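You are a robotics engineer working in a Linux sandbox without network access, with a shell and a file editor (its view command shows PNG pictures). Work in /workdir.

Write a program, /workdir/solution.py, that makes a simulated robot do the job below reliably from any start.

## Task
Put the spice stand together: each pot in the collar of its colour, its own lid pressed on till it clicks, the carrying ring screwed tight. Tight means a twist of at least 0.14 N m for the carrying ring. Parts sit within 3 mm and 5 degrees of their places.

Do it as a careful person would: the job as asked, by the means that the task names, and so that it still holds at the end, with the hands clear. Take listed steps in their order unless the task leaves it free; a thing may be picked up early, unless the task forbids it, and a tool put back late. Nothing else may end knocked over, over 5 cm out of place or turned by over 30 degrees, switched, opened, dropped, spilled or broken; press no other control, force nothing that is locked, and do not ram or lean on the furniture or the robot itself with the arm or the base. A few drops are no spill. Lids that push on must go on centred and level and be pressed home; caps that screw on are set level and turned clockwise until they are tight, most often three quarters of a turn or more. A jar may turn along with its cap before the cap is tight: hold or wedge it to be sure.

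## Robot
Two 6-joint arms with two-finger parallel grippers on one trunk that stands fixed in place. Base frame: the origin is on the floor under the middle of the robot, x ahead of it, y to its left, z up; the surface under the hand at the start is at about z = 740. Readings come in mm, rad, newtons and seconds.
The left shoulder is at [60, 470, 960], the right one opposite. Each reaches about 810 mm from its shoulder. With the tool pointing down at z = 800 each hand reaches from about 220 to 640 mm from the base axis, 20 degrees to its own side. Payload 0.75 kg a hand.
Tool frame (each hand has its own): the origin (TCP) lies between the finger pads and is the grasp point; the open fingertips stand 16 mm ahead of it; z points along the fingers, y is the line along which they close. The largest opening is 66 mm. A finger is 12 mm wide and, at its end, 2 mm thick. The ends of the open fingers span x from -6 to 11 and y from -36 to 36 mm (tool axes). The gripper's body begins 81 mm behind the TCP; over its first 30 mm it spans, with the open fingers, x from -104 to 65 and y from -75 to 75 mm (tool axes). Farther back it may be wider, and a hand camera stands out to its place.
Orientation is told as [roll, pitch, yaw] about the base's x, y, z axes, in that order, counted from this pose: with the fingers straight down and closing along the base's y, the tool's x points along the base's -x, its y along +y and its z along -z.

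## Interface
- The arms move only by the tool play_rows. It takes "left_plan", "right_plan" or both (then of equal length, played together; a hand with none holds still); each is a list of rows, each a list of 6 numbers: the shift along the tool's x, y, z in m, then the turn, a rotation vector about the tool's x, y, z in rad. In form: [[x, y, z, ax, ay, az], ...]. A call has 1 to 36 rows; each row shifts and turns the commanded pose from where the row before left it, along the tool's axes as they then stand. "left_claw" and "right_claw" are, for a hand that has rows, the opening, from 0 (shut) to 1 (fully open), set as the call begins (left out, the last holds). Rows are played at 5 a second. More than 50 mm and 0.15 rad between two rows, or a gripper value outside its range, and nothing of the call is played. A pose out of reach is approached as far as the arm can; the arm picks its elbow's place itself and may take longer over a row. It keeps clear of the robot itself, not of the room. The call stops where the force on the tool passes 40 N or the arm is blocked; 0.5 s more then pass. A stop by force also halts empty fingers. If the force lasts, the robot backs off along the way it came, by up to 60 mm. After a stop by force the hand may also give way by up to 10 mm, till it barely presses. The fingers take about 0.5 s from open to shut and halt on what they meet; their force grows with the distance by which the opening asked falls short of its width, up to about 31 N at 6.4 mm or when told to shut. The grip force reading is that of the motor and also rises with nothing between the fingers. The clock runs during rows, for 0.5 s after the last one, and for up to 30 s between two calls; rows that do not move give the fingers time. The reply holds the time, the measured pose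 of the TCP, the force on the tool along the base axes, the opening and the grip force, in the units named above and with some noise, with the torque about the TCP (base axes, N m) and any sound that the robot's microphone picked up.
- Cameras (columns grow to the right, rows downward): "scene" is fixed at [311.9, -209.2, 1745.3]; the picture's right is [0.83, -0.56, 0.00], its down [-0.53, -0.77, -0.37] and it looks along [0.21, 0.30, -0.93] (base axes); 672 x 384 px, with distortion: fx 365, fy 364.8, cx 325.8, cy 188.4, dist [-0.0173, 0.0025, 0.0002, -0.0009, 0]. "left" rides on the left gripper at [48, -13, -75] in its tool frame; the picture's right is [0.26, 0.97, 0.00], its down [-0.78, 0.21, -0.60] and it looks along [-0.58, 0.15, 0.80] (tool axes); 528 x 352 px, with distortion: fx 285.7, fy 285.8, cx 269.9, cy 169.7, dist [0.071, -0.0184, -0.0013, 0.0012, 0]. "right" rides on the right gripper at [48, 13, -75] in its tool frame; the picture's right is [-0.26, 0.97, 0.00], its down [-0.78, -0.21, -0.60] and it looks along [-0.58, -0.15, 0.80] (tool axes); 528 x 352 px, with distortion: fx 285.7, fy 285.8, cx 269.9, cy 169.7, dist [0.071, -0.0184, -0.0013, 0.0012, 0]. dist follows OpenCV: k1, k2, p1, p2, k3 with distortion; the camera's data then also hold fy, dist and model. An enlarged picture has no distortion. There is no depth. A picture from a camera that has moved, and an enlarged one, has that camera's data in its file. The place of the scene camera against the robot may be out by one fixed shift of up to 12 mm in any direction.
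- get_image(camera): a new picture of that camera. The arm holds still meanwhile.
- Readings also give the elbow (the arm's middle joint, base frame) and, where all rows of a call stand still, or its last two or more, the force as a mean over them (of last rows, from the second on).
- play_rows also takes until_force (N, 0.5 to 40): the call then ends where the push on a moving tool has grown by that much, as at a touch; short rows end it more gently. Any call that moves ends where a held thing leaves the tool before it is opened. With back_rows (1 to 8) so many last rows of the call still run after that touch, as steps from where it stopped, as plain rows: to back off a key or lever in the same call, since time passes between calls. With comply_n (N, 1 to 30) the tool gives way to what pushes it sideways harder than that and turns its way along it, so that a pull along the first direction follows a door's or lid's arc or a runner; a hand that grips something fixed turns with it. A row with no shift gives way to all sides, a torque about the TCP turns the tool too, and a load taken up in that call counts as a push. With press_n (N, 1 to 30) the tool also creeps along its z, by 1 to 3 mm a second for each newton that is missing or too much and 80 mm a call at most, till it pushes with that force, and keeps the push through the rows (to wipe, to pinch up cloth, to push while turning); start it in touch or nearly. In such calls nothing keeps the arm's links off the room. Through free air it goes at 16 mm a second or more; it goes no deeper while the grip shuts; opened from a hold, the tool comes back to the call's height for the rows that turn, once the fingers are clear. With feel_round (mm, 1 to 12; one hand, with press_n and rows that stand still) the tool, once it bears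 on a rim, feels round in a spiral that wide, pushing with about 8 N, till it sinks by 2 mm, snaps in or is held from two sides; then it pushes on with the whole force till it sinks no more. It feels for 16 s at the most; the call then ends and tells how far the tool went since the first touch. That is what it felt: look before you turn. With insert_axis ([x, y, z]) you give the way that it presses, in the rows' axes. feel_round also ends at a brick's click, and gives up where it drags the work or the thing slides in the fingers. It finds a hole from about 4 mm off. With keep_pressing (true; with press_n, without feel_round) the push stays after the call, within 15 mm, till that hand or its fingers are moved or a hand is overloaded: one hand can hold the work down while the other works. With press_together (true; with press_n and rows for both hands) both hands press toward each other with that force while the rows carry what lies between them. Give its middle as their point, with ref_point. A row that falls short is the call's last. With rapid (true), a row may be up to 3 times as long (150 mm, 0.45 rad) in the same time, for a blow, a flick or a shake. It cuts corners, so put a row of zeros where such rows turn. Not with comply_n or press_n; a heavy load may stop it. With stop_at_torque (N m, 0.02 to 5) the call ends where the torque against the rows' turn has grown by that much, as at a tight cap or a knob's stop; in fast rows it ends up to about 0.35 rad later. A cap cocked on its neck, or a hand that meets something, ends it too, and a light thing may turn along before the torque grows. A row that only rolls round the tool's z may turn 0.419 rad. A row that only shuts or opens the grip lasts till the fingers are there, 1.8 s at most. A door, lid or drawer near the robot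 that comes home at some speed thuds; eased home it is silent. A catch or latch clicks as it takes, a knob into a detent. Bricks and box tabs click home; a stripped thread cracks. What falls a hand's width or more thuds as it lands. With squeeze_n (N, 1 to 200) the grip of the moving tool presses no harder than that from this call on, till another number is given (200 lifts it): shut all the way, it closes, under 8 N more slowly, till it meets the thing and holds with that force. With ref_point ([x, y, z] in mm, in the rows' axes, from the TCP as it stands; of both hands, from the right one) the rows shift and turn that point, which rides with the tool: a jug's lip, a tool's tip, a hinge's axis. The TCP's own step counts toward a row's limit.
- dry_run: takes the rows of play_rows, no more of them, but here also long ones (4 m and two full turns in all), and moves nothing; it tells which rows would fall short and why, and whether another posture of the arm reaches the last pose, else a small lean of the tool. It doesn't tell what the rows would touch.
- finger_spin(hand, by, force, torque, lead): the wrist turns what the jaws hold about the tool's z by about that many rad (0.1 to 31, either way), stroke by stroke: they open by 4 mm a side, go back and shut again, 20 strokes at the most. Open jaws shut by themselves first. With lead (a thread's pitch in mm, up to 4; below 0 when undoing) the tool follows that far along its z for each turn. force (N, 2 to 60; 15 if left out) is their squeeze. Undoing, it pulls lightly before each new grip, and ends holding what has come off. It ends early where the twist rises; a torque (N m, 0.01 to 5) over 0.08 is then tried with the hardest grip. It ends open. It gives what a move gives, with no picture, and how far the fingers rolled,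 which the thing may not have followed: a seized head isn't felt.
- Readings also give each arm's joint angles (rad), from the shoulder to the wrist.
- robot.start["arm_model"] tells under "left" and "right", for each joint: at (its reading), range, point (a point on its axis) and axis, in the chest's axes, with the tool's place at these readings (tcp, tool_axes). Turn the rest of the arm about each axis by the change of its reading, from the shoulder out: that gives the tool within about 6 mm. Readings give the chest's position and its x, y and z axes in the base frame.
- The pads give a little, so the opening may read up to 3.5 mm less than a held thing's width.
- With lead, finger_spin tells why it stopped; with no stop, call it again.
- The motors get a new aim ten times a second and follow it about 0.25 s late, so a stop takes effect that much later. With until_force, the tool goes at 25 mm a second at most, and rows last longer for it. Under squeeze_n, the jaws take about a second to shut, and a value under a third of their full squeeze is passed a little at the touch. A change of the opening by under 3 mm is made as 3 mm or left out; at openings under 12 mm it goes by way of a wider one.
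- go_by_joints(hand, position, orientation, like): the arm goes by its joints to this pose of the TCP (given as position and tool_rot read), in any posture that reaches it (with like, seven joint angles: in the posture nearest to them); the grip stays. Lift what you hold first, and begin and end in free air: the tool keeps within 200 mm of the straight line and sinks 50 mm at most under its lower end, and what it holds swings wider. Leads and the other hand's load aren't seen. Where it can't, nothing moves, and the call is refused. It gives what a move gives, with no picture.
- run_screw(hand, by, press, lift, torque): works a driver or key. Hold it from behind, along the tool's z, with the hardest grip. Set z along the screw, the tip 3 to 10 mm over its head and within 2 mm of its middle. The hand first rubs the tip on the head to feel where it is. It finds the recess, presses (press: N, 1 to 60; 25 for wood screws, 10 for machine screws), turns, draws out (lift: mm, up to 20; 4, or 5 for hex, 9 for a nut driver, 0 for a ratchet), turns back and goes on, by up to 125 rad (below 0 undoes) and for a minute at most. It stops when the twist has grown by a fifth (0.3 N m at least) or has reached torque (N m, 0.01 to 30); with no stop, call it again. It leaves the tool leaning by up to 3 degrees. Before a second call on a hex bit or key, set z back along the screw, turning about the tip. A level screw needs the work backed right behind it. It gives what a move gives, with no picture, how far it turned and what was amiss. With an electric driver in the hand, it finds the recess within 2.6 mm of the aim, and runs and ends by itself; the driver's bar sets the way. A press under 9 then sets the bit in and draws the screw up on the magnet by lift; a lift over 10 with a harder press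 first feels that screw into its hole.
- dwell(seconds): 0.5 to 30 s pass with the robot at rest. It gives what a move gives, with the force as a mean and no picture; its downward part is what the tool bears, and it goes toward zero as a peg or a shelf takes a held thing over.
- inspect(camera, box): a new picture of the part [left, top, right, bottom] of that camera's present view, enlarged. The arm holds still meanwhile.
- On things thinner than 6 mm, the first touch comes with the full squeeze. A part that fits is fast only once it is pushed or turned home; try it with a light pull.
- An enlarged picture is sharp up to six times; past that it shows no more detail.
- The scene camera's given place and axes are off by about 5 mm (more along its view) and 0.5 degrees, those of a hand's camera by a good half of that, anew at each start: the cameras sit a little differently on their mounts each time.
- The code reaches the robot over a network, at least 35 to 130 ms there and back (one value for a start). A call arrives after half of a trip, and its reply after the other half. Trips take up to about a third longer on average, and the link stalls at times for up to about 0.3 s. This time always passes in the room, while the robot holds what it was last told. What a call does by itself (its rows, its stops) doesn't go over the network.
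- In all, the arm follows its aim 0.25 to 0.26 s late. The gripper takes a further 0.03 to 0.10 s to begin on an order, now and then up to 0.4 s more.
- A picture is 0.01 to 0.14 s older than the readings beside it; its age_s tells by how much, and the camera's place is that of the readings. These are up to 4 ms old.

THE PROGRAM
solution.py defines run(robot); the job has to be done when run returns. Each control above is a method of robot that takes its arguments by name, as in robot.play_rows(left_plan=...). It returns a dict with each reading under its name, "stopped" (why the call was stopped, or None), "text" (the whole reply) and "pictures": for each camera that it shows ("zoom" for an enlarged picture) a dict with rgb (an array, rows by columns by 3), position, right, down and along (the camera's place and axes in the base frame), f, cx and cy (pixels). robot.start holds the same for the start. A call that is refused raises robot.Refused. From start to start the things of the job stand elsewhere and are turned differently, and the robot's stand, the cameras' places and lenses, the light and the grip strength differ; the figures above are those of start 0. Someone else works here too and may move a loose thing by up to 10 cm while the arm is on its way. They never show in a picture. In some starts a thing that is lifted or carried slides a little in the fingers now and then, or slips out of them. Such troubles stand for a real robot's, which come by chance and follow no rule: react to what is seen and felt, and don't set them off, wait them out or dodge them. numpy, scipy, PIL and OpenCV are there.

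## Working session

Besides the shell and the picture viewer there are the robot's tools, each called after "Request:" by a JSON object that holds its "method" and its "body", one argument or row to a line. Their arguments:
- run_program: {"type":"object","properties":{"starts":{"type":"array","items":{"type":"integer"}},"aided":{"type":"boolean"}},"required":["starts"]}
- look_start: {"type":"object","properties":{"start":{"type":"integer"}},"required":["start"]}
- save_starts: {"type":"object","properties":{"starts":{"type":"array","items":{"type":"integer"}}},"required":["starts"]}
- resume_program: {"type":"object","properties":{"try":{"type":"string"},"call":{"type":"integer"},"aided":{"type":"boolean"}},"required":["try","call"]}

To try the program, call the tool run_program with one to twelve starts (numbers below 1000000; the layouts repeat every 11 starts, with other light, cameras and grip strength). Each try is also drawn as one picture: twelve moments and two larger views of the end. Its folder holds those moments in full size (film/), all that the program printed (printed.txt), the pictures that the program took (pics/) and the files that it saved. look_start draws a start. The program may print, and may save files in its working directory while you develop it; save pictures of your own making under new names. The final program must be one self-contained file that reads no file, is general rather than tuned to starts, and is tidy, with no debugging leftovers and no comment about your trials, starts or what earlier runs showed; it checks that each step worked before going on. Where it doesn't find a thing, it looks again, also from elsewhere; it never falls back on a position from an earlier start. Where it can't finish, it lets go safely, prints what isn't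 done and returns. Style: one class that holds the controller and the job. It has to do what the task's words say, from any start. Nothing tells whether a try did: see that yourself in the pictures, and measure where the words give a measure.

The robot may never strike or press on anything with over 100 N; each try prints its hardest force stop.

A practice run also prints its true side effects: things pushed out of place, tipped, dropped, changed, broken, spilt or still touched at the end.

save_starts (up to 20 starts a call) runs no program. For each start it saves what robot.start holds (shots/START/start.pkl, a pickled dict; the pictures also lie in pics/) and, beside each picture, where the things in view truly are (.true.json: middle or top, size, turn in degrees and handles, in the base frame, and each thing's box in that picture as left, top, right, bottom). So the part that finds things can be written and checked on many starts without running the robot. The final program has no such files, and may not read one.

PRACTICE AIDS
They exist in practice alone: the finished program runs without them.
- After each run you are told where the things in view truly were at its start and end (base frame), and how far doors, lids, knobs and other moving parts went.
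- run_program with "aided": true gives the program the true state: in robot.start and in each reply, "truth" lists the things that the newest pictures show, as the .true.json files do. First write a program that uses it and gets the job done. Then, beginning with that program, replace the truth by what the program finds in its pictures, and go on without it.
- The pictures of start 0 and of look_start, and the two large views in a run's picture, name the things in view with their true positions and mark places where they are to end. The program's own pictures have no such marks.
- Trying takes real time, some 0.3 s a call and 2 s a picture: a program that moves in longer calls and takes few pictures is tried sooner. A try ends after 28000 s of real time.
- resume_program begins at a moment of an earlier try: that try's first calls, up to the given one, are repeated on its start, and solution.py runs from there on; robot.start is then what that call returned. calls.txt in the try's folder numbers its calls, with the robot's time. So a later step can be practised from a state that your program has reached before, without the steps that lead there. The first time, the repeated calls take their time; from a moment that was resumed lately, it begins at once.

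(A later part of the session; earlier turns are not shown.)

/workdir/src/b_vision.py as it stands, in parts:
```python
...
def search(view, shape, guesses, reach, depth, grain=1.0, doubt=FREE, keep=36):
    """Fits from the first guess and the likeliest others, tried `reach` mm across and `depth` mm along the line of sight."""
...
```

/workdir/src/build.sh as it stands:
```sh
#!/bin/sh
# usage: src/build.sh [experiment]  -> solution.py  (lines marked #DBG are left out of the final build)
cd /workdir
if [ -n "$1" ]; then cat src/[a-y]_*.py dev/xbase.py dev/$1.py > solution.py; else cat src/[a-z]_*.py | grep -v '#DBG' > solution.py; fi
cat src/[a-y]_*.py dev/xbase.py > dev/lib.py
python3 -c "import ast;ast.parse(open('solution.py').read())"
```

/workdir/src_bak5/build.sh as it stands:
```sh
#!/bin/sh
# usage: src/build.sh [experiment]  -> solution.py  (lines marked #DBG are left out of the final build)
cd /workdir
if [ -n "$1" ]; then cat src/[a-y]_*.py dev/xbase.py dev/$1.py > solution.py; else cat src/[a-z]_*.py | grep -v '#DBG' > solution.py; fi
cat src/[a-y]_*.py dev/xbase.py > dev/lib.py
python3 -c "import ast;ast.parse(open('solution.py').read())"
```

```bash
cd /workdir && src/build.sh && cp solution.py final_v3.py && wc solution.py && grep -nE "DBG|trace|\.note\(|step_done|truth|open\(|pickle|imwrite|sleep|surprise" solution.py; awk 'length>130{print FILENAME": "FNR": "length}' solution.py; python3 -m pyflakes solution.py 2>&1 | head; python3 - <<'E'
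import ast,re,collections
src=open('/workdir/solution.py').read(); t=ast.parse(src)
words=collections.Counter(re.findall(r'[A-Za-z_]\w*',src))
defs=[n.name for n in ast.walk(t) if isinstance(n,(ast.FunctionDef,ast.ClassDef))]
tops=[x.id for n in t.body if isinstance(n,ast.Assign) for tg in n.targets for x in ast.walk(tg) if isinstance(x,ast.Name)]
imps=[(a.asname or a.name) for n in t.body if isinstance(n,(ast.Import,ast.ImportFrom)) for a in n.names]
print('unused:',[d for d in defs+tops+imps if words[d]<2]); print('classes:',[n.name for n in ast.walk(t) if isinstance(n,ast.ClassDef)])
print([l for l in src.split('\n') if re.search(r'\bstart \d|trial|run \d|layout|earlier',l)])
E
cat src/b_vision.py
```

```text
 1790 11307 95052 solution.py
47:    sine, cosine = norm(axis), (np.trace(m) - 1) / 2
python3.13: No module named pyflakes
unused: ['__init__']
classes: ['SpiceStandJob']
[]
# ---------------------------------------------------------------- outlines of the parts

def lathe(profile, smooth=(), bands=(), at=(0, 0)):
    """A turned part from its (radius, height) profile; `smooth` lists the corners that show no edge."""
    segments = list(zip(profile[:-1], profile[1:]))
    rims = [corner for i, corner in enumerate(profile) if corner[0] > 0 and i not in smooth] + list(bands)
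    return SimpleNamespace(faces=[(at, a, b) for a, b in segments], circles=[(at, r, z) for r, z in rims],
                           walls=[(at, a, b) for a, b in segments if b[1] > a[1]], lines=[], torus=None)


def circle(radius, z, count=12, at=(0, 0)):
    angles = np.arange(count) * 2 * np.pi / count
    return np.column_stack([at[0] + radius * np.cos(angles), at[1] + radius * np.sin(angles), np.full(count, z)])


def part(name, pieces, height, hull, **more):
    fields = {key: sum((getattr(piece, key) for piece in pieces), []) for key in ("faces", "circles", "walls", "lines")}
    middle = np.array([0, 0, height / 2])
    return SimpleNamespace(**{"torus": None, "paints": [], **fields, **more}, name=name, height=height, middle=middle, hull=hull,
                           size=norm(hull - middle, axis=1).max())


def loaded(stand, parts):
    """The stand's shape with turned parts on it; `parts` holds their shapes and places."""
    pieces = [stand]
    for shape, (x, y, z) in parts:
        faces, walls = ([((x, y), (r1, z1 + z), (r2, z2 + z)) for _, (r1, z1), (r2, z2) in segments]
                        for segments in (shape.faces, shape.walls))
        pieces.append(SimpleNamespace(faces=faces, walls=walls, lines=[],
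                                      circles=[((x, y), r, height + z) for _, r, height in shape.circles]))
    return part(stand.name, pieces, stand.height, stand.hull)


COLOURS = ("red", "green", "blue", "white")
COLLARS = [56 * np.array([np.cos(a), np.sin(a)]) for a in np.array([135, 45, -45, -135]) * DEG]
COLLAR_FLOOR, COLLAR_TOP, BOSS_TOP, LID_SEAT = 8.0, 19.8, 22.0, 32.0
POT = part("pot", [lathe([(0, 0), (24, 0), (24, 37.8), (22, 37.8), (22, 3), (0, 3)], (4,),
                         [(24.05, 14.6), (24.05, 32.8)])],
           38, np.vstack([circle(24, 0), circle(24, 38)]), paints=[(circle(24.2, 26, 36), circle(1, 0, 36))])
LID = part("lid", [lathe([(0, 0), (18.4, 0), (20.1, 3.8), (20.1, 5.8), (24.5, 5.8), (24.5, 7.9), (21.85, 7.9), (17, 11),
                          (10, 12.8), (4.9, 13.8), (7.4, 16.8), (7.4, 25.9), (4, 29), (0, 29)], (2, 3, 7, 8, 9, 10))],
           29, np.vstack([circle(18.4, 0), circle(24.5, 7), circle(4.5, 29, 6)]), paints=[(circle(16, 11.5, 36), UP)])
RING = part("ring", [lathe([(0, 0.01), (4, 0), (12.9, 0), (12.9, 4.1), (7.7, 10.2), (4.5, 21.5), (4.5, 52.4), (8, 57.3),
                            (4.7, 62)], (5, 8))],
            98, np.vstack([circle(13, 0), circle(13, 4)] + [carry(shift(z=78.4) @ turn(x=90 * DEG), circle(19.5, side))
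                                                            for side in (4, -4)]), torus=(78.4, 15.9, 3.55))
STAND = part("stand", [lathe([(0, 2.2), (90.6, 2.2), (91, 7.9), (0, 7.9)]),
                       lathe([(15.7, 7.9), (13.1, 13), (13.1, 21.8), (2.8, 21.8), (2.8, 32), (0, 32)], (1,))]
             + [lathe([(27.6, 7.9), (27.6, COLLAR_TOP), (25.55, COLLAR_TOP), (25.55, 7.95), (0, 7.95)], at=at)
                for at in COLLARS],
             32, np.vstack([circle(91, 0, 24), circle(84, COLLAR_TOP, 24), [(0, 0, 32)]]),
             paints=[(np.vstack([circle(21, COLLAR_FLOOR, at=at), circle(26.6, COLLAR_TOP, at=at)]), UP) for at in COLLARS])


def finger_shape(opening):
    """The three edges of each finger that the hand's own camera sees against the room."""
    y = opening / 2 - 0.1
    edges = (((-1.4, y, 16), (6.3, y, 16)), ((-2.9, y + 0.15, 14.5), (-13, y + 2.95, -14)),
             ((7.5, y + 3.2, 15), (11.3, y + 11.5, -4)))
    lines = [np.array(edge) * (1, side, 1) for edge in edges for side in (1, -1)]
    return SimpleNamespace(faces=[], circles=[], walls=[], lines=lines, torus=None, middle=ORIGIN)


def loop_core(shape, count):
    """Points along the middle of the ring's loop, and the loop's direction at each."""
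    z, radius, _ = shape.torus
    out = carry(turn(x=90 * DEG), circle(1, 0, count))
    return z * UP + radius * out, np.cross(out, (0, 1, 0))


def self_hidden(shape, points, eye):
    """Which points of a shape its own faces hide from the eye (all in the shape's frame)."""
    if not shape.faces:
        return np.zeros(len(points), bool)
    cx, cy, r1, z1, r2, z2 = np.array([(*at, *a, *b) for at, a, b in shape.faces], float).T[:, :, None]
    dx, dy, dz = unit(eye - points).T
    x, y, z = points[:, 0] - cx, points[:, 1] - cy, points[:, 2]
    with np.errstate(all="ignore"):
        t = (z1 - z) / dz
        radius = np.hypot(x + t * dx, y + t * dy)
        hit = (z1 == z2) & (t > 0.5) & (radius > np.minimum(r1, r2)) & (radius < np.maximum(r1, r2))
        slope = (r2 - r1) / (z2 - z1)
        radius = r1 + slope * (z - z1)
        a, b = dx * dx + dy * dy - (slope * dz) ** 2, x * dx + y * dy - radius * slope * dz
        root = np.sqrt(b * b - a * (x * x + y * y - radius * radius))
        for t in ((root - b) / a, (-root - b) / a):
            hit |= (t > 0.5) & (z + t * dz > np.minimum(z1, z2)) & (z + t * dz < np.maximum(z1, z2))
    if shape.torus:
        beads, rays = loop_core(shape, 36)[0][:, None] - points, unit(eye - points)
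        ahead = (beads * rays).sum(axis=2)
        hit = np.vstack([hit, (ahead > 0) & (norm(beads - ahead[..., None] * rays, axis=2) < 0.9 * shape.torus[2])])
    return hit.any(axis=0)


def outline(shape, eye, gap):
    """Points about `gap` apart on the edges and silhouettes that show from the eye, and their tangents."""
    points, tangents, lines = [], [], list(shape.lines)
    for at, radius, z in shape.circles:
        count = max(8, int(2 * np.pi * radius / gap))
        points.append(circle(radius, z, count, at))
        tangents.append(np.cross(UP, circle(1, 0, count)))
    for at, (r1, z1), (r2, z2) in shape.walls:
        cosine = (r1 + (r2 - r1) / (z2 - z1) * (eye[2] - z1)) / max(norm(eye[:2] - at), 1e-6)
        for side in (1, -1) if abs(cosine) < 1 else ():
            out = turn(z=heading(eye[:2] - at) + side * np.arccos(cosine))[:3, 0]
            lines.append(((*at, z1) + (r1 + 0.05) * out, (*at, z2) + (r2 + 0.05) * out))
    for a, b in lines:
        count = max(2, int(norm(b - a) / gap))
        points.append(a + (np.arange(count)[:, None] + 0.5) / count * (b - a))
        tangents.append(np.tile(unit(b - a), (count, 1)))
    if shape.torus:
        core, along = loop_core(shape, int(2 * np.pi * shape.torus[1] / gap))
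        points += [core + side * shape.torus[2] * unit(np.cross(along, eye - core)) for side in (1, -1)]
        tangents += [along, along]
    points, tangents = np.vstack(points), np.vstack(tangents)
    shown = ~self_hidden(shape, points, eye)
    return points[shown], tangents[shown]


# ---------------------------------------------------------------- fitting outlines to pictures
# `seen` is always a shape's pose in the frame of the view's camera.

DIRECTIONS = 12
CHART_GRAIN = 0.75
LEVEL = 3.5 * DEG
FREE = (30, 30, 30, 0.1, 0.1, 0.1)


def make_view(camera, picture):
    """A picture with its camera's told pose.

    `covers` (convex hulls) and `screen` (a shape) may hide a thing; `known` marks edges that belong to something else.
    """
    rgb = picture["rgb"]
    f, cx, cy = picture["f"], picture["cx"], picture["cy"]
    u, _, v = np.linalg.svd(np.column_stack([picture["right"], picture["down"], picture["along"]]))
    told = shift(*picture["position"])
    told[:3, :3] = u @ v
    tones = np.log(cv2.GaussianBlur(rgb.astype(np.float32), (0, 0), 0.6) + 30)
    return SimpleNamespace(camera=camera, told=told, f=f, centre=np.array([cx, cy]), rgb=rgb, tones=tones,
                           size=np.array(rgb.shape[1::-1]), covers=[], screen=None, known=None, maps={})


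def project(view, points):
    return view.f * points[..., :2] / np.maximum(points[..., 2:], 1.0) + view.centre


def sample(image, pixels):
    x, y = (np.atleast_2d(pixels[..., k]).astype(np.float32) for k in (0, 1))
    return cv2.remap(image, x, y, cv2.INTER_LINEAR, borderMode=cv2.BORDER_REPLICATE)


def in_plain_sight(view, points):
    """Which points (camera frame) lie inside the picture and behind none of the view's covers."""
    pixels = project(view, points)
    clear = (pixels > 4).all(axis=1) & (pixels < view.size - 5).all(axis=1) & (points[:, 2] > 10)
    for corners, distance in view.covers:
        hull = cv2.convexHull(project(view, corners).astype(np.float32))[:, 0]
        sides = unit(np.roll(hull, -1, axis=0) - hull)
        depth = (pixels[:, None, 1] - hull[:, 1]) * sides[:, 0] - (pixels[:, None, 0] - hull[:, 0]) * sides[:, 1]
        clear &= (depth.min(axis=1) < -1.5 * view.f / norm(corners.mean(axis=0))) | (norm(points, axis=1) < distance)
    if view.screen:
        shape, to_shape = view.screen
        clear &= ~self_hidden(shape, carry(to_shape, points), to_shape[:3, 3])
    return clear


def visible_outline(view, shape, seen, gap):
    points, tangents = outline(shape, inv(seen)[:3, 3], gap)
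    clear = in_plain_sight(view, carry(seen, points))
    return points[clear], tangents[clear]


def edges_in_picture(view, seen, points, tangents):
    """Pixels of outline points and the unit normals of the outline there."""
    pixels = project(view, carry(seen, points))
    along = unit(project(view, carry(seen, points + 0.1 * tangents)) - pixels)
    return pixels, np.column_stack([-along[:, 1], along[:, 0]])


def direction_bins(normals):
    return np.rint(np.arctan2(normals[:, 1], normals[:, 0]) / np.pi * DIRECTIONS).astype(int) % DIRECTIONS


def known_edges(view, shape, seen):
    """For each edge direction a mask of where this shape has such an edge in the picture."""
    pixels, normals = edges_in_picture(view, seen, *visible_outline(view, shape, seen, 0.5))
    masks = np.zeros((DIRECTIONS, *view.size[::-1]), np.uint8)
    for side in (-1, 0, 1):
        masks[(direction_bins(normals) + side) % DIRECTIONS, *np.rint(pixels).astype(int).T[::-1]] = 1
    width = 2 * max(round(view.f / seen[2, 3]), 1) + 1
    return np.array([cv2.dilate(mask, cv2.getStructuringElement(cv2.MORPH_ELLIPSE, (width, width))) for mask in masks])


def edge_maps(view, scale):
    """For each edge direction a map, from 0 to 1, of where the rescaled picture has such an edge."""
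    if scale not in view.maps:
        tones = cv2.resize(view.tones, None, fx=scale, fy=scale,
                           interpolation=cv2.INTER_AREA if scale < 1 else cv2.INTER_LINEAR)
        gx, gy = (cv2.Sobel(tones, cv2.CV_32F, dx, 1 - dx, scale=1 / 8) for dx in (1, 0))
        xx, xy, yy = (gx * gx).sum(axis=2), (gx * gy).sum(axis=2), (gy * gy).sum(axis=2)
        energy, maps = xx + yy, []
        for angle in np.arange(DIRECTIONS) * np.pi / DIRECTIONS:
            c, s = float(np.cos(angle)), float(np.sin(angle))
            agreement = (c * c * xx + 2 * c * s * xy + s * s * yy) / (energy + 1e-9)
            maps.append(cv2.GaussianBlur(agreement ** 4 * energy / (energy + 0.05 ** 2), (0, 0), 0.7))
        if view.known is not None:
            masks = [cv2.resize(mask.astype(np.float32), energy.shape[::-1], interpolation=cv2.INTER_AREA) for mask in view.known]
            maps = [np.minimum(edges, 1 - 0.8 * np.minimum(1.5 * mask, 1)) for edges, mask in zip(maps, masks)]
        view.maps[scale] = np.array(maps)
    return view.maps[scale]


def slide(view, shape, guesses, reach, grain):
    """Slides each guess up to `reach` mm across the picture in steps of `grain` mm.

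    Returns the matches as (merit, pose), best first.
    """
    scale = round(max(carry(guesses[0], shape.middle)[2], 50) / view.f / grain, 2)
    span = int(reach / grain)
    maps, pad = edge_maps(view, scale), 2 * span + 1
    windows = sliding_window_view(np.pad(maps, ((0, 0), (pad, pad), (pad, pad))), (pad, pad), (1, 2))
    matches, eye = [], None
    for seen in guesses:
        if eye is None or norm(unit(inv(seen)[:3, 3]) - eye) > 0.12:
            eye = unit(inv(seen)[:3, 3])
            points, tangents = visible_outline(view, shape, seen, shape.size / 11)
        if len(points) < 20:
            continue
        pixels, normals = edges_in_picture(view, seen, points, tangents)
        x, y = np.rint(((pixels + 0.5) * scale - 0.5).clip(0, np.array(maps.shape[:0:-1]))).astype(int).T + pad - span
        scores = windows[direction_bins(normals), y, x].mean(axis=0)
        row, column = np.unravel_index(scores.argmax(), scores.shape)
        middle = carry(seen, shape.middle)
        pixel = project(view, middle) + np.array([column - span, row - span]) / scale
        ray = unit(np.r_[(pixel - view.centre) / view.f, 1])
        matches.append(((scores.max() - 0.15) * len(points) ** 0.5, turn(*np.cross(unit(middle), ray)) @ seen))
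    return sorted(matches, key=lambda match: -match[0])


def nearest_edges(view, pixels, normals, width):
    """Distance along each normal to the likeliest edge within about `width` pixels, and its strength."""
    steps = np.arange(-2.5 * width - 2, 2.5 * width + 2.01, 0.5)
    grid = pixels[:, None] + steps[None, :, None] * normals[:, None]
    along = normals[:, None, ::-1] * (1, -1)
    profile = sum(sample(view.tones, grid + k * along) for k in (-1.5, 0, 1.5)) / 3
    slope = 2 * norm(gaussian_filter1d(profile, 1.2, axis=1, order=1), axis=2)
    peaks = np.zeros(slope.shape, bool)
    peaks[:, 1:-1] = (slope[:, 1:-1] >= slope[:, :-2]) & (slope[:, 1:-1] > slope[:, 2:])
    best = (peaks * slope / (slope + 0.08) * np.exp(-steps ** 2 / (2 * width ** 2))).argmax(axis=1)
    best, rows = best.clip(1, len(steps) - 2), np.arange(len(pixels))
    before, at, after = (slope[rows, best + k] for k in (-1, 0, 1))
    distance = steps[best] + 0.25 * np.clip((before - after) / np.minimum(before - 2 * at + after, -1e-9), -1, 1)
    return distance, peaks[rows, best] * at ** 2 / (at ** 2 + 0.06 ** 2)


def refine(view, shape, seen, doubt=FREE, widths=(3, 2, 2, 1.5, 1, 1, 1), gap=2.0):
    """Pulls the outline onto the picture's edges.

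    The fit's score is the share of the outline that lies on an edge; its evidence also grows with that length.
    Known edges count neither for it nor against it.
    """
    start, prior = seen, np.diag(np.power(doubt, -2.0))
    for index, width in enumerate(widths):
        if index % 3 == 0:
            points, tangents = visible_outline(view, shape, seen, gap)
        if len(points) < 25:
            return SimpleNamespace(seen=seen, score=0.0, evidence=0.0)
        pixels, normals = edges_in_picture(view, seen, points, tangents)
        distance, strength = nearest_edges(view, pixels, normals, width)
        placed = carry(seen, points)
        slopes = np.column_stack([normals, -(normals * placed[:, :2]).sum(axis=1) / placed[:, 2]]) * view.f / placed[:, 2:]
        slopes = np.hstack([slopes, np.cross(placed - carry(seen, shape.middle), slopes)])
        step, pull = np.zeros(6), prior @ difference(start, seen, shape.middle)
        for _ in range(4):
            weights = strength / (1 + ((distance - slopes @ step) / (0.5 * width)) ** 2)
            information = slopes.T @ (slopes * weights[:, None])
            step = np.linalg.solve(information + prior, slopes.T @ (weights * distance) + pull)
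        seen = nudge(seen, step, shape.middle)
    hits = strength * np.exp(-(distance - slopes @ step) ** 2 / 2)
    alike = (np.abs(normals @ normals.T) > 0.9) & (np.abs(((pixels[:, None] - pixels) * normals).sum(axis=2)) < 1.5)
    crowding = (alike * np.maximum(1 - cdist(pixels, pixels) / (gap * view.f / placed[:, 2]), 0)).sum(axis=1)
    fresh = np.ones(len(hits), bool)
    if view.known is not None:
        x, y = np.rint(pixels).astype(int).clip(0, view.size - 1).T
        fresh = view.known[direction_bins(normals), y, x] == 0
    return SimpleNamespace(seen=seen, score=hits[fresh].sum() / max(fresh.sum(), 25), information=information / 6,
                           evidence=gap * np.sum(fresh * (hits - 0.3) / crowding))


def search(view, shape, guesses, reach, depth, grain=1.0, doubt=FREE, keep=36):
    """Fits from the first guess and the likeliest others, tried `reach` mm across and `depth` mm along the line of sight."""
    matches = []
    for seen in guesses:
        ray = unit(carry(seen, shape.middle))
        stride = max(2.0, grain * norm(carry(seen, shape.middle)) / shape.size)
        steps = np.arange(-round(depth / stride), round(depth / stride) + 1) * stride
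        matches += slide(view, shape, [shift(*ray * step) @ seen for step in steps], reach, grain)[:2]
    starts = [guesses[0]] + [seen for _, seen in sorted(matches, key=lambda match: -match[0])[:keep]]
    return [refine(view, shape, seen, doubt, gap=shape.size / 20) for seen in starts]


def strongest(fits, camera):
    """The fit with the most evidence, or None; one that stands level gets the benefit of the doubt."""
    return max(fits, key=lambda fit: fit.evidence * (1.15 if tilt_of(camera @ fit.seen) < LEVEL else 1), default=None)


def tipped(shape, seen, angle):
    """The pose, and the pose tipped by an angle in eight directions across its own axis."""
    axes = carry(seen, circle(angle, 0, 8)) - seen[:3, 3] if angle else []
    return [seen] + [nudge(seen, np.r_[ORIGIN, axis], shape.middle) for axis in axes]


@lru_cache
def every_attitude(step, spin_count):
    """Turns that point the z axis every way, about `step` degrees apart, each with so many spins over half a turn."""
    count = round(4 * np.pi / (step * DEG) ** 2)
    return np.array([turn(z=2.4 * k) @ turn(x=np.arccos(1 - (2 * k + 1) / count)) @ turn(z=np.pi * spin / spin_count)
                     for k in range(count) for spin in range(spin_count)])


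def hunt(view, shape, middle, reach):
    """Fits of a shape that lies any way round within `reach` of a point, from coarse to fine."""
    screen, view.screen = view.screen, None
    turns = every_attitude(12, 4) if shape.torus else every_attitude(10, 1)
    fits = search(view, shape, shift(*middle) @ turns @ shift(*-shape.middle), reach, reach, 1.5)
    view.screen = screen
    for count in (6, 2):
        leaders = sorted(fits, key=lambda fit: -fit.evidence)[:count]
        fits = sum((search(view, shape, tipped(shape, fit.seen, 5 * DEG), 6, 18, keep=4) for fit in leaders), [])
    return fits


def fit_fingers(view, seen, opening):
    """Finds the hand's own fingers, which tell where the camera truly sits on the hand."""
    shape, maps = finger_shape(opening), edge_maps(view, 0.5)
    points, tangents = visible_outline(view, shape, seen, 1.5)
    bins = direction_bins(edges_in_picture(view, seen, points, tangents)[1])
    moves = np.array(list(product(np.arange(-10, 10.1, 0.5), np.arange(-10, 10.1, 0.5), np.arange(-21, 21.1, 1.5))))
    pixels = np.rint(project(view, carry(seen, points) + moves[:, None]) * 0.5).astype(int)
    x, y = pixels.clip(0, np.array(maps.shape[:0:-1]) - 1).transpose(2, 0, 1)
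    best = moves[maps[bins, y, x].mean(axis=1).argmax()]
    return refine(view, shape, shift(*best) @ seen, (30, 30, 30, 0.002, 0.002, 0.002), (4, 3, 3, 2, 2, 1.5, 1.5), 1.0)


def chart_of(views, camera, area):
    """Pieces together views taken from one camera pose into a top view of the area that holds these points."""
    pose = shift(*camera[:3, 3]) @ FINGERS_DOWN
    chart = SimpleNamespace(f=(camera[2, 3] - area[0, 2]) / CHART_GRAIN, centre=np.zeros(2))
    pixels = project(chart, carry(inv(pose), area))
    chart.centre = 80 - pixels.min(axis=0)
    size = tuple(np.ptp(pixels, axis=0).astype(int) + 160)
    canvas = np.zeros((*size[::-1], 3), np.uint8)
    for view in views:
        lenses = [np.array([[v.f, 0, v.centre[0]], [0, v.f, v.centre[1]], [0, 0, 1]]) for v in (chart, view)]
        warp = lenses[0] @ (inv(pose) @ camera)[:3, :3] @ inv(lenses[1])
        cv2.warpPerspective(view.rgb, warp, size, canvas, borderMode=cv2.BORDER_TRANSPARENT)
    return make_view(None, dict(zip(("right", "down", "along", "position"), pose[:3].T), rgb=canvas, f=chart.f,
                                cx=chart.centre[0], cy=chart.centre[1]))


def scan(chart, shape, attitudes, spots, count, depth=1.5):
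    """Fits of a shape that rests in one of these attitudes, at the `count` likeliest places round the spots."""
    rests = [shift(*-carry(attitude, shape.middle)[:2], -carry(attitude, shape.hull)[:, 2].min()) @ attitude
             for attitude in attitudes]
    to_camera, peaks, fits = inv(chart.told), [], []
    guesses = [to_camera @ shift(*spot) @ rest for rest in rests for spot in spots]
    for _, seen in slide(chart, shape, guesses, chart.pitch / 2 + 2, 1.5) if guesses else ():
        if len(peaks) < count and all(norm(carry(seen, shape.middle) - carry(peak, shape.middle)) > 20 for peak in peaks):
            peaks.append(seen)
    for seen in peaks:
        guesses = tipped(shape, seen, 10 * DEG) + [to_camera @ levelled(chart.told @ seen, shape.middle)]
        fits.append(strongest(search(chart, shape, guesses, 12, 0, 1.5, (30, 30, depth, 0.1, 0.1, 0.1)), chart.told))
    return fits


def tints(view, shape, seen):
    """For each painted patch of a shape its weighted hue, and the weight: how well the patch shows."""
    eye, rows = inv(seen)[:3, 3], []
    for points, normals in shape.paints:
        placed, facing = carry(seen, points), (normals * unit(eye - points)).sum(axis=1) - 0.15
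        shown = (facing > 0) & ~self_hidden(shape, points, eye) & in_plain_sight(view, placed)
        tones = sample(view.tones, project(view, placed))[0][shown]
        hue = np.median(tones - tones.mean(axis=1, keepdims=True), axis=0) if shown.any() else ORIGIN
        rows.append(np.r_[hue, 1] * facing[shown].sum())
    return np.reshape(rows, (-1, 4))


def colours_of(patches, choices, white=(0, 0, 0, 1)):
    """Shares the colours out among patches with these summed tints, judged against the tint of something white."""
    hues = patches[:, :3] / np.maximum(patches[:, 3:], 1e-6) - np.divide(white[:3], white[3])
    purity = np.column_stack([hues - np.maximum(np.roll(hues, 1, axis=1), np.roll(hues, 2, axis=1)), np.full(len(hues), 0.16)])
    purity = (purity - purity.max(axis=1, keepdims=True)) * np.minimum(patches[:, 3:], 2)
    order = linear_sum_assignment(purity[:, [COLOURS.index(colour) for colour in choices]], maximize=True)[1]
    return [choices[k] for k in order]
```

```bash
cd /workdir && cmp solution.py final_v3.py
```

```text
(no output)
```

Request:
{"method": "run_program", "body": {
  "starts": [300,301,302,303,304,305,306,307,308,309,310]
}}

```text
start 300: the program ran to its end; ended at 1007 s after 657 calls; force stops 0; side effects: none; picture: runs/056_start300/film.png
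truly, at the start (base frame, mm): round spice stand middle [560.0, 33.0, 766.0], turned 90.0 degrees; red spice pot middle [700.0, 202.0, 769.0], turned 76.0 degrees; green spice pot middle [588.0, 238.0, 769.0], turned -129.0 degrees; blue spice pot middle [579.0, -222.0, 769.0], turned 73.0 degrees; white spice pot middle [614.0, 360.0, 769.0], turned 84.0 degrees; red pot lid middle [464.0, 277.0, 764.0], turned 173.0 degrees; green pot lid middle [412.0, -184.0, 764.0], turned 40.0 degrees; blue pot lid middle [485.0, 376.0, 764.0], turned -140.0 degrees; white pot lid middle [488.0, -106.0, 764.0], turned -152.0 degrees; carrying ring middle [681.0, -224.0, 757.0], turned -140.0 degrees; grey felt board middle [559.0, 48.0, 750.0], turned -92.0 degrees
truly, at the end (base frame, mm): round spice stand middle [550.0, 52.0, 766.0], turned 87.0 degrees; red spice pot middle [508.0, 14.0, 777.0], turned 119.0 degrees; green spice pot middle [513.0, 93.0, 777.0], turned -38.0 degrees; blue spice pot middle [591.0, 89.0, 777.0], turned -79.0 degrees; white spice pot middle [588.0, 10.0, 777.0], turned 6.0 degrees; red pot lid middle [508.0, 14.0, 805.0], turned 72.0 degrees; green pot lid middle [513.0, 93.0, 805.0], turned 69.0 degrees; blue pot lid middle [591.0, 89.0, 805.0], turned 66.0 degrees; white pot lid middle [588.0, 10.0, 805.0], turned 126.0 degrees; carrying ring middle [550.0, 52.0, 821.0], turned 132.0 degrees
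The spice stand is put together.

start 301: the program ran to its end; ended at 1015 s after 648 calls; force stops 0; side effects: none; picture: runs/056_start301/film.png
truly, at the start (base frame, mm): round spice stand middle [560.0, 25.0, 766.0], turned -90.0 degrees; red spice pot middle [588.0, 205.0, 769.0], turned 55.0 degrees; green spice pot middle [690.0, 214.0, 769.0], turned -137.0 degrees; blue spice pot middle [530.0, -207.0, 769.0], turned 93.0 degrees; white spice pot middle [600.0, 297.0, 769.0], turned 139.0 degrees; red pot lid middle [430.0, 181.0, 764.0], turned 148.0 degrees; green pot lid middle [487.0, -288.0, 764.0], turned -24.0 degrees; blue pot lid middle [437.0, 281.0, 764.0], turned 49.0 degrees; white pot lid middle [439.0, -178.0, 764.0], turned 57.0 degrees; carrying ring middle [614.0, -292.0, 759.0], turned 154.0 degrees; grey felt board middle [560.0, 25.0, 750.0], turned -90.0 degrees
truly, at the end (base frame, mm): round spice stand middle [554.0, 33.0, 766.0], turned -94.0 degrees; red spice pot middle [596.0, 69.0, 777.0], turned 85.0 degrees; green spice pot middle [591.0, -10.0, 777.0], turned -85.0 degrees; blue spice pot middle [512.0, -3.0, 777.0], turned -105.0 degrees; white spice pot middle [517.0, 76.0, 777.0], turned 105.0 degrees; red pot lid middle [596.0, 69.0, 805.0], turned 40.0 degrees; green pot lid middle [591.0, -10.0, 805.0], turned -76.0 degrees; blue pot lid middle [512.0, -3.0, 805.0], turned -60.0 degrees; white pot lid middle [517.0, 76.0, 805.0], turned 157.0 degrees; carrying ring middle [554.0, 33.0, 821.0], turned 161.0 degrees
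The spice stand is put together.

start 302: the program ran to its end; ended at 799 s after 508 calls; force stops 0; side effects: none; picture: runs/056_start302/film.png
truly, at the start (base frame, mm): round spice stand middle [543.0, 13.0, 766.0], turned -88.0 degrees; red spice pot middle [672.0, 68.0, 769.0], turned -94.0 degrees; green spice pot middle [635.0, -131.0, 769.0], turned 99.0 degrees; blue spice pot middle [624.0, -349.0, 769.0], turned 89.0 degrees; white spice pot middle [531.0, 352.0, 769.0], turned -127.0 degrees; red pot lid middle [456.0, 245.0, 764.0], turned -171.0 degrees; green pot lid middle [460.0, -276.0, 764.0], turned 166.0 degrees; blue pot lid middle [417.0, 161.0, 764.0], turned 112.0 degrees; white pot lid middle [404.0, -150.0, 764.0], turned -130.0 degrees; carrying ring middle [525.0, -151.0, 759.0], turned -72.0 degrees; grey felt board middle [543.0, 13.0, 750.0], turned -88.0 degrees
truly, at the end (base frame, mm): round spice stand middle [536.0, 20.0, 766.0], turned -92.0 degrees; red spice pot middle [577.0, 58.0, 777.0], turned -170.0 degrees; green spice pot middle [575.0, -21.0, 777.0], turned 123.0 degrees; blue spice pot middle [496.0, -19.0, 777.0], turned 70.0 degrees; white spice pot middle [497.0, 61.0, 777.0], turned -157.0 degrees; red pot lid middle [577.0, 58.0, 805.0], turned -81.0 degrees; green pot lid middle [575.0, -21.0, 805.0], turned 58.0 degrees; blue pot lid middle [496.0, -19.0, 805.0], turned 140.0 degrees; white pot lid middle [497.0, 61.0, 805.0], turned 5.0 degrees; carrying ring middle [536.0, 20.0, 821.0], turned -16.0 degrees
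The spice stand is put together.

start 303: the program ran to its end; ended at 813 s after 537 calls; force stops 1, the hardest at 40 N; side effects: none; picture: runs/056_start303/film.png
truly, at the start (base frame, mm): round spice stand middle [560.0, 75.0, 766.0], turned -90.0 degrees; red spice pot middle [593.0, -100.0, 769.0], turned -114.0 degrees; green spice pot middle [587.0, 212.0, 769.0], turned -78.0 degrees; blue spice pot middle [672.0, -214.0, 769.0], turned 43.0 degrees; white spice pot middle [554.0, 415.0, 769.0], turned 39.0 degrees; red pot lid middle [419.0, 317.0, 764.0], turned -173.0 degrees; green pot lid middle [512.0, -322.0, 760.0], turned 68.0 degrees; blue pot lid middle [459.0, 389.0, 764.0], turned 157.0 degrees; white pot lid middle [482.0, -150.0, 764.0], turned 47.0 degrees; carrying ring middle [617.0, -312.0, 754.0], turned 67.0 degrees; grey felt board middle [560.0, 75.0, 750.0], turned -90.0 degrees
truly, at the end (base frame, mm): round spice stand middle [547.0, 84.0, 766.0], turned -94.0 degrees; red spice pot middle [589.0, 121.0, 777.0], turned 37.0 degrees; green spice pot middle [583.0, 42.0, 777.0], turned -139.0 degrees; blue spice pot middle [505.0, 46.0, 777.0], turned 56.0 degrees; white spice pot middle [509.0, 126.0, 777.0], turned 19.0 degrees; red pot lid middle [589.0, 121.0, 805.0], turned -68.0 degrees; green pot lid middle [583.0, 42.0, 805.0], turned -173.0 degrees; blue pot lid middle [505.0, 46.0, 805.0], turned -177.0 degrees; white pot lid middle [509.0, 126.0, 805.0], turned 102.0 degrees; carrying ring middle [547.0, 84.0, 821.0], turned 12.0 degrees
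The spice stand is put together.

start 304: the program ran to its end; ended at 881 s after 565 calls; force stops 0; side effects: none; picture: runs/056_start304/film.png
truly, at the start (base frame, mm): round spice stand middle [551.0, 22.0, 766.0], turned -91.0 degrees; red spice pot middle [601.0, -176.0, 769.0], turned 82.0 degrees; green spice pot middle [609.0, 216.0, 769.0], turned -100.0 degrees; blue spice pot middle [571.0, -373.0, 765.0], turned 21.0 degrees; white spice pot middle [541.0, 306.0, 769.0], turned 115.0 degrees; red pot lid middle [428.0, 195.0, 764.0], turned -10.0 degrees; green pot lid middle [446.0, -107.0, 764.0], turned 173.0 degrees; blue pot lid middle [459.0, 300.0, 764.0], turned 46.0 degrees; white pot lid middle [475.0, -367.0, 761.0], turned -168.0 degrees; carrying ring middle [587.0, -279.0, 759.0], turned -155.0 degrees; grey felt board middle [551.0, 22.0, 750.0], turned -91.0 degrees
truly, at the end (base frame, mm): round spice stand middle [552.0, 42.0, 766.0], turned -89.0 degrees; red spice pot middle [591.0, 82.0, 777.0], turned -66.0 degrees; green spice pot middle [592.0, 3.0, 777.0], turned -129.0 degrees; blue spice pot middle [512.0, 1.0, 777.0], turned -176.0 degrees; white spice pot middle [511.0, 80.0, 777.0], turned 99.0 degrees; red pot lid middle [591.0, 82.0, 805.0], turned -127.0 degrees; green pot lid middle [592.0, 3.0, 805.0], turned 130.0 degrees; blue pot lid middle [512.0, 1.0, 805.0], turned 107.0 degrees; white pot lid middle [511.0, 80.0, 805.0], turned 2.0 degrees; carrying ring middle [552.0, 42.0, 821.0], turned 121.0 degrees
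The spice stand is put together.

start 305: the program ran to its end; ended at 1055 s after 590 calls; force stops 0; side effects: none; picture: runs/056_start305/film.png
truly, at the start (base frame, mm): round spice stand middle [537.0, 50.0, 766.0], turned -92.0 degrees; red spice pot middle [638.0, -129.0, 769.0], turned 137.0 degrees; green spice pot middle [596.0, 208.0, 769.0], turned -92.0 degrees; blue spice pot middle [636.0, -282.0, 769.0], turned -171.0 degrees; white spice pot middle [543.0, 285.0, 769.0], turned 3.0 degrees; red pot lid middle [401.0, 232.0, 764.0], turned -145.0 degrees; green pot lid middle [438.0, -229.0, 764.0], turned -142.0 degrees; blue pot lid middle [478.0, 256.0, 764.0], turned -92.0 degrees; white pot lid middle [407.0, -84.0, 764.0], turned -51.0 degrees; carrying ring middle [628.0, -209.0, 759.0], turned 133.0 degrees; grey felt board middle [537.0, 50.0, 750.0], turned -92.0 degrees
truly, at the end (base frame, mm): round spice stand middle [534.0, 58.0, 766.0], turned -93.0 degrees; red spice pot middle [576.0, 95.0, 777.0], turned -16.0 degrees; green spice pot middle [571.0, 16.0, 777.0], turned -146.0 degrees; blue spice pot middle [492.0, 21.0, 777.0], turned 139.0 degrees; white spice pot middle [497.0, 100.0, 777.0], turned -17.0 degrees; red pot lid middle [576.0, 95.0, 805.0], turned 91.0 degrees; green pot lid middle [571.0, 16.0, 805.0], turned 108.0 degrees; blue pot lid middle [492.0, 21.0, 805.0], turned 174.0 degrees; white pot lid middle [497.0, 100.0, 805.0], turned -175.0 degrees; carrying ring middle [534.0, 58.0, 821.0], turned 147.0 degrees
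The spice stand is put together.

start 306: the program ran to its end; ended at 1310 s after 778 calls; force stops 0; side effects: none; picture: runs/056_start306/film.png
truly, at the start (base frame, mm): round spice stand middle [552.0, 100.0, 766.0], turned -6.0 degrees; red spice pot middle [611.0, -48.0, 769.0], turned -88.0 degrees; green spice pot middle [621.0, 274.0, 769.0], turned 101.0 degrees; blue spice pot middle [606.0, -285.0, 765.0], turned 93.0 degrees; white spice pot middle [568.0, 357.0, 769.0], turned -122.0 degrees; red pot lid middle [476.0, 421.0, 764.0], turned -176.0 degrees; green pot lid middle [423.0, -179.0, 764.0], turned 112.0 degrees; blue pot lid middle [443.0, 241.0, 764.0], turned 85.0 degrees; white pot lid middle [414.0, -38.0, 764.0], turned 7.0 degrees; carrying ring middle [522.0, -134.0, 759.0], turned -8.0 degrees; grey felt board middle [551.0, 110.0, 750.0], turned -88.0 degrees
truly, at the end (base frame, mm): round spice stand middle [546.0, 109.0, 766.0], turned -4.0 degrees; red spice pot middle [509.0, 151.0, 777.0], turned 32.0 degrees; green spice pot middle [588.0, 146.0, 777.0], turned -173.0 degrees; blue spice pot middle [583.0, 67.0, 777.0], turned 179.0 degrees; white spice pot middle [503.0, 72.0, 777.0], turned 175.0 degrees; red pot lid middle [509.0, 151.0, 805.0], turned 165.0 degrees; green pot lid middle [588.0, 146.0, 805.0], turned -72.0 degrees; blue pot lid middle [583.0, 67.0, 805.0], turned -51.0 degrees; white pot lid middle [503.0, 72.0, 805.0], turned 89.0 degrees; carrying ring middle [546.0, 109.0, 821.0], turned 116.0 degrees
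The spice stand is put together.

start 307: the program ran to its end; ended at 1102 s after 647 calls; force stops 0; side effects: none; picture: runs/056_start307/film.png
truly, at the start (base frame, mm): round spice stand middle [539.0, 115.0, 766.0], turned -94.0 degrees; red spice pot middle [685.0, 129.0, 769.0], turned -101.0 degrees; green spice pot middle [639.0, 295.0, 769.0], turned 63.0 degrees; blue spice pot middle [594.0, -108.0, 769.0], turned -92.0 degrees; white spice pot middle [540.0, 461.0, 769.0], turned 80.0 degrees; red pot lid middle [422.0, 401.0, 764.0], turned 105.0 degrees; green pot lid middle [486.0, -50.0, 764.0], turned -23.0 degrees; blue pot lid middle [472.0, 294.0, 764.0], turned -25.0 degrees; white pot lid middle [443.0, -219.0, 764.0], turned -134.0 degrees; carrying ring middle [654.0, -149.0, 759.0], turned -24.0 degrees; grey felt board middle [549.0, 139.0, 750.0], turned -92.0 degrees
truly, at the end (base frame, mm): round spice stand middle [529.0, 121.0, 766.0], turned -96.0 degrees; red spice pot middle [572.0, 156.0, 777.0], turned -49.0 degrees; green spice pot middle [565.0, 78.0, 777.0], turned -47.0 degrees; blue spice pot middle [486.0, 85.0, 777.0], turned -10.0 degrees; white spice pot middle [494.0, 165.0, 777.0], turned 44.0 degrees; red pot lid middle [572.0, 156.0, 805.0], turned 74.0 degrees; green pot lid middle [565.0, 78.0, 805.0], turned -89.0 degrees; blue pot lid middle [486.0, 85.0, 805.0], turned -103.0 degrees; white pot lid middle [494.0, 165.0, 805.0], turned -82.0 degrees; carrying ring middle [529.0, 121.0, 821.0], turned -51.0 degrees
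The spice stand is put together.

start 308: the program ran to its end; ended at 850 s after 559 calls; force stops 0; side effects: none; picture: runs/056_start308/film.png
truly, at the start (base frame, mm): round spice stand middle [537.0, 129.0, 766.0], turned 82.0 degrees; red spice pot middle [673.0, -81.0, 769.0], turned 55.0 degrees; green spice pot middle [585.0, 277.0, 769.0], turned -53.0 degrees; blue spice pot middle [527.0, -230.0, 769.0], turned -85.0 degrees; white spice pot middle [616.0, 409.0, 769.0], turned 21.0 degrees; red pot lid middle [508.0, 349.0, 764.0], turned -17.0 degrees; green pot lid middle [434.0, -146.0, 764.0], turned -129.0 degrees; blue pot lid middle [490.0, 455.0, 764.0], turned -87.0 degrees; white pot lid middle [409.0, -58.0, 764.0], turned 72.0 degrees; carrying ring middle [642.0, -197.0, 759.0], turned -158.0 degrees; grey felt board middle [549.0, 137.0, 750.0], turned -90.0 degrees
truly, at the end (base frame, mm): round spice stand middle [519.0, 148.0, 766.0], turned 78.0 degrees; red spice pot middle [472.0, 117.0, 777.0], turned 89.0 degrees; green spice pot middle [488.0, 195.0, 777.0], turned -64.0 degrees; blue spice pot middle [566.0, 178.0, 777.0], turned -153.0 degrees; white spice pot middle [549.0, 101.0, 777.0], turned -135.0 degrees; red pot lid middle [472.0, 117.0, 805.0], turned 31.0 degrees; green pot lid middle [488.0, 195.0, 805.0], turned -64.0 degrees; blue pot lid middle [566.0, 178.0, 805.0], turned 8.0 degrees; white pot lid middle [549.0, 101.0, 805.0], turned 168.0 degrees; carrying ring middle [519.0, 148.0, 821.0], turned -117.0 degrees
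The spice stand is put together.

start 309: the program ran to its end; ended at 835 s after 503 calls; force stops 0; side effects: none; picture: runs/056_start309/film.png
truly, at the start (base frame, mm): round spice stand middle [546.0, 77.0, 766.0], turned -90.0 degrees; red spice pot middle [648.0, -55.0, 769.0], turned -179.0 degrees; green spice pot middle [601.0, 237.0, 769.0], turned -90.0 degrees; blue spice pot middle [661.0, -232.0, 769.0], turned 118.0 degrees; white spice pot middle [638.0, 343.0, 769.0], turned 145.0 degrees; red pot lid middle [476.0, 397.0, 764.0], turned -120.0 degrees; green pot lid middle [426.0, -110.0, 764.0], turned 110.0 degrees; blue pot lid middle [410.0, 262.0, 764.0], turned 42.0 degrees; white pot lid middle [440.0, -188.0, 764.0], turned -39.0 degrees; carrying ring middle [530.0, -298.0, 758.0], turned 22.0 degrees; grey felt board middle [546.0, 77.0, 750.0], turned -90.0 degrees
truly, at the end (base frame, mm): round spice stand middle [541.0, 84.0, 766.0], turned -87.0 degrees; red spice pot middle [578.0, 125.0, 777.0], turned -86.0 degrees; green spice pot middle [581.0, 47.0, 777.0], turned 90.0 degrees; blue spice pot middle [503.0, 43.0, 777.0], turned 136.0 degrees; white spice pot middle [498.0, 122.0, 777.0], turned -109.0 degrees; red pot lid middle [578.0, 125.0, 805.0], turned 109.0 degrees; green pot lid middle [581.0, 47.0, 805.0], turned -157.0 degrees; blue pot lid middle [503.0, 43.0, 805.0], turned -75.0 degrees; white pot lid middle [498.0, 122.0, 805.0], turned 8.0 degrees; carrying ring middle [541.0, 84.0, 821.0], turned -12.0 degrees
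The spice stand is put together.

start 310: the program ran to its end; ended at 952 s after 585 calls; force stops 0; side effects: none; picture: runs/056_start310/film.png
truly, at the start (base frame, mm): round spice stand middle [536.0, 113.0, 766.0], turned -85.0 degrees; red spice pot middle [670.0, -50.0, 769.0], turned 105.0 degrees; green spice pot middle [680.0, 264.0, 769.0], turned -43.0 degrees; blue spice pot middle [521.0, -309.0, 765.0], turned -126.0 degrees; white spice pot middle [652.0, 350.0, 769.0], turned -19.0 degrees; red pot lid middle [476.0, 395.0, 764.0], turned 15.0 degrees; green pot lid middle [489.0, -207.0, 764.0], turned -31.0 degrees; blue pot lid middle [423.0, -31.0, 764.0], turned -163.0 degrees; white pot lid middle [423.0, -126.0, 764.0], turned -163.0 degrees; carrying ring middle [588.0, -266.0, 759.0], turned -100.0 degrees; grey felt board middle [559.0, 88.0, 750.0], turned -90.0 degrees
truly, at the end (base frame, mm): round spice stand middle [512.0, 132.0, 766.0], turned -87.0 degrees; red spice pot middle [550.0, 173.0, 777.0], turned -140.0 degrees; green spice pot middle [553.0, 95.0, 777.0], turned 9.0 degrees; blue spice pot middle [474.0, 91.0, 777.0], turned 30.0 degrees; white spice pot middle [470.0, 170.0, 777.0], turned 82.0 degrees; red pot lid middle [550.0, 173.0, 805.0], turned -119.0 degrees; green pot lid middle [553.0, 95.0, 805.0], turned -135.0 degrees; blue pot lid middle [474.0, 91.0, 805.0], turned -100.0 degrees; white pot lid middle [470.0, 170.0, 805.0], turned 140.0 degrees; carrying ring middle [512.0, 132.0, 821.0], turned -56.0 degrees
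The spice stand is put together.
```

```bash
cd /workdir; ls runs/056_start303 | head -20; ls runs/056_start303/pics | head -4; awk '{$1="";$2="";$3=""; print}' runs/056_start3*/calls.txt | sort | uniq -c | sort -rn | head; python3 - <<'E'
import numpy as np
D={300:((550,52,87),[(508,14),(513,93),(591,89),(588,10)],(560,33,90)),
301:((554,33,-94),[(596,69),(591,-10),(512,-3),(517,76)],(560,25,-90)),
302:((536,20,-92),[(577,58),(575,-21),(496,-19),(497,61)],(543,13,-88)),
303:((547,84,-94),[(589,121),(583,42),(505,46),(509,126)],(560,75,-90)),
304:((552,42,-89),[(591,82),(592,3),(512,1),(511,80)],(551,22,-91)),
305:((534,58,-93),[(576,95),(571,16),(492,21),(497,100)],(537,50,-92)),
306:((546,109,-4),[(509,151),(588,146),(583,67),(503,72)],(552,100,-6)),
307:((529,121,-96),[(572,156),(565,78),(486,85),(494,165)],(539,115,-94)),
308:((519,148,78),[(472,117),(488,195),(566,178),(549,101)],(537,129,82)),
309:((541,84,-87),[(578,125),(581,47),(503,43),(498,122)],(546,77,-90)),
310:((512,132,-87),[(550,173),(553,95),(474,91),(470,170)],(536,113,-85))}
for k,((x,y,a),P,(x0,y0,a0)) in D.items():
    A=np.radians(a+np.array([135,45,-45,-135])); C=np.c_[x+56*np.cos(A),y+56*np.sin(A)]
    print(k,'pot off own collar',np.linalg.norm(C-P,axis=1).round(1),'stand moved %.0f mm, %d deg'%(np.hypot(x-x0,y-y0),abs(a-a0)))
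E
```

```text
calls.txt
film
film.png
pics
printed.txt
solution.py
000_left.json
000_left.png
000_right.json
000_right.png
   4364    play_rows
   2143    inspect
     70    go_by_joints
300 pot off own collar [0.7 0.8 0.8 0.7] stand moved 21 mm, 3 deg
301 pot off own collar [0.8 0.8 0.8 0.8] stand moved 10 mm, 4 deg
302 pot off own collar [0.2 0.8 1.3 0.8] stand moved 10 mm, 4 deg
303 pot off own collar [0.4 0.8 1.3 1.3] stand moved 16 mm, 4 deg
304 pot off own collar [0.3 0.3 1.3 1.2] stand moved 20 mm, 2 deg
305 pot off own collar [0.6 0.6 0.6 0.6] stand moved 9 mm, 1 deg
306 pot off own collar [0.4 0.4 0.4 0.8] stand moved 11 mm, 2 deg
307 pot off own collar [0.6 0.9 0.9 0.5] stand moved 12 mm, 2 deg
308 pot off own collar [0.5 0.5 0.5 0.5] stand moved 26 mm, 4 deg
309 pot off own collar [0.8 1.7 0.8 1.5] stand moved 9 mm, 3 deg
310 pot off own collar [0.8 0.8 0.8 0.7] stand moved 31 mm, 2 deg
```

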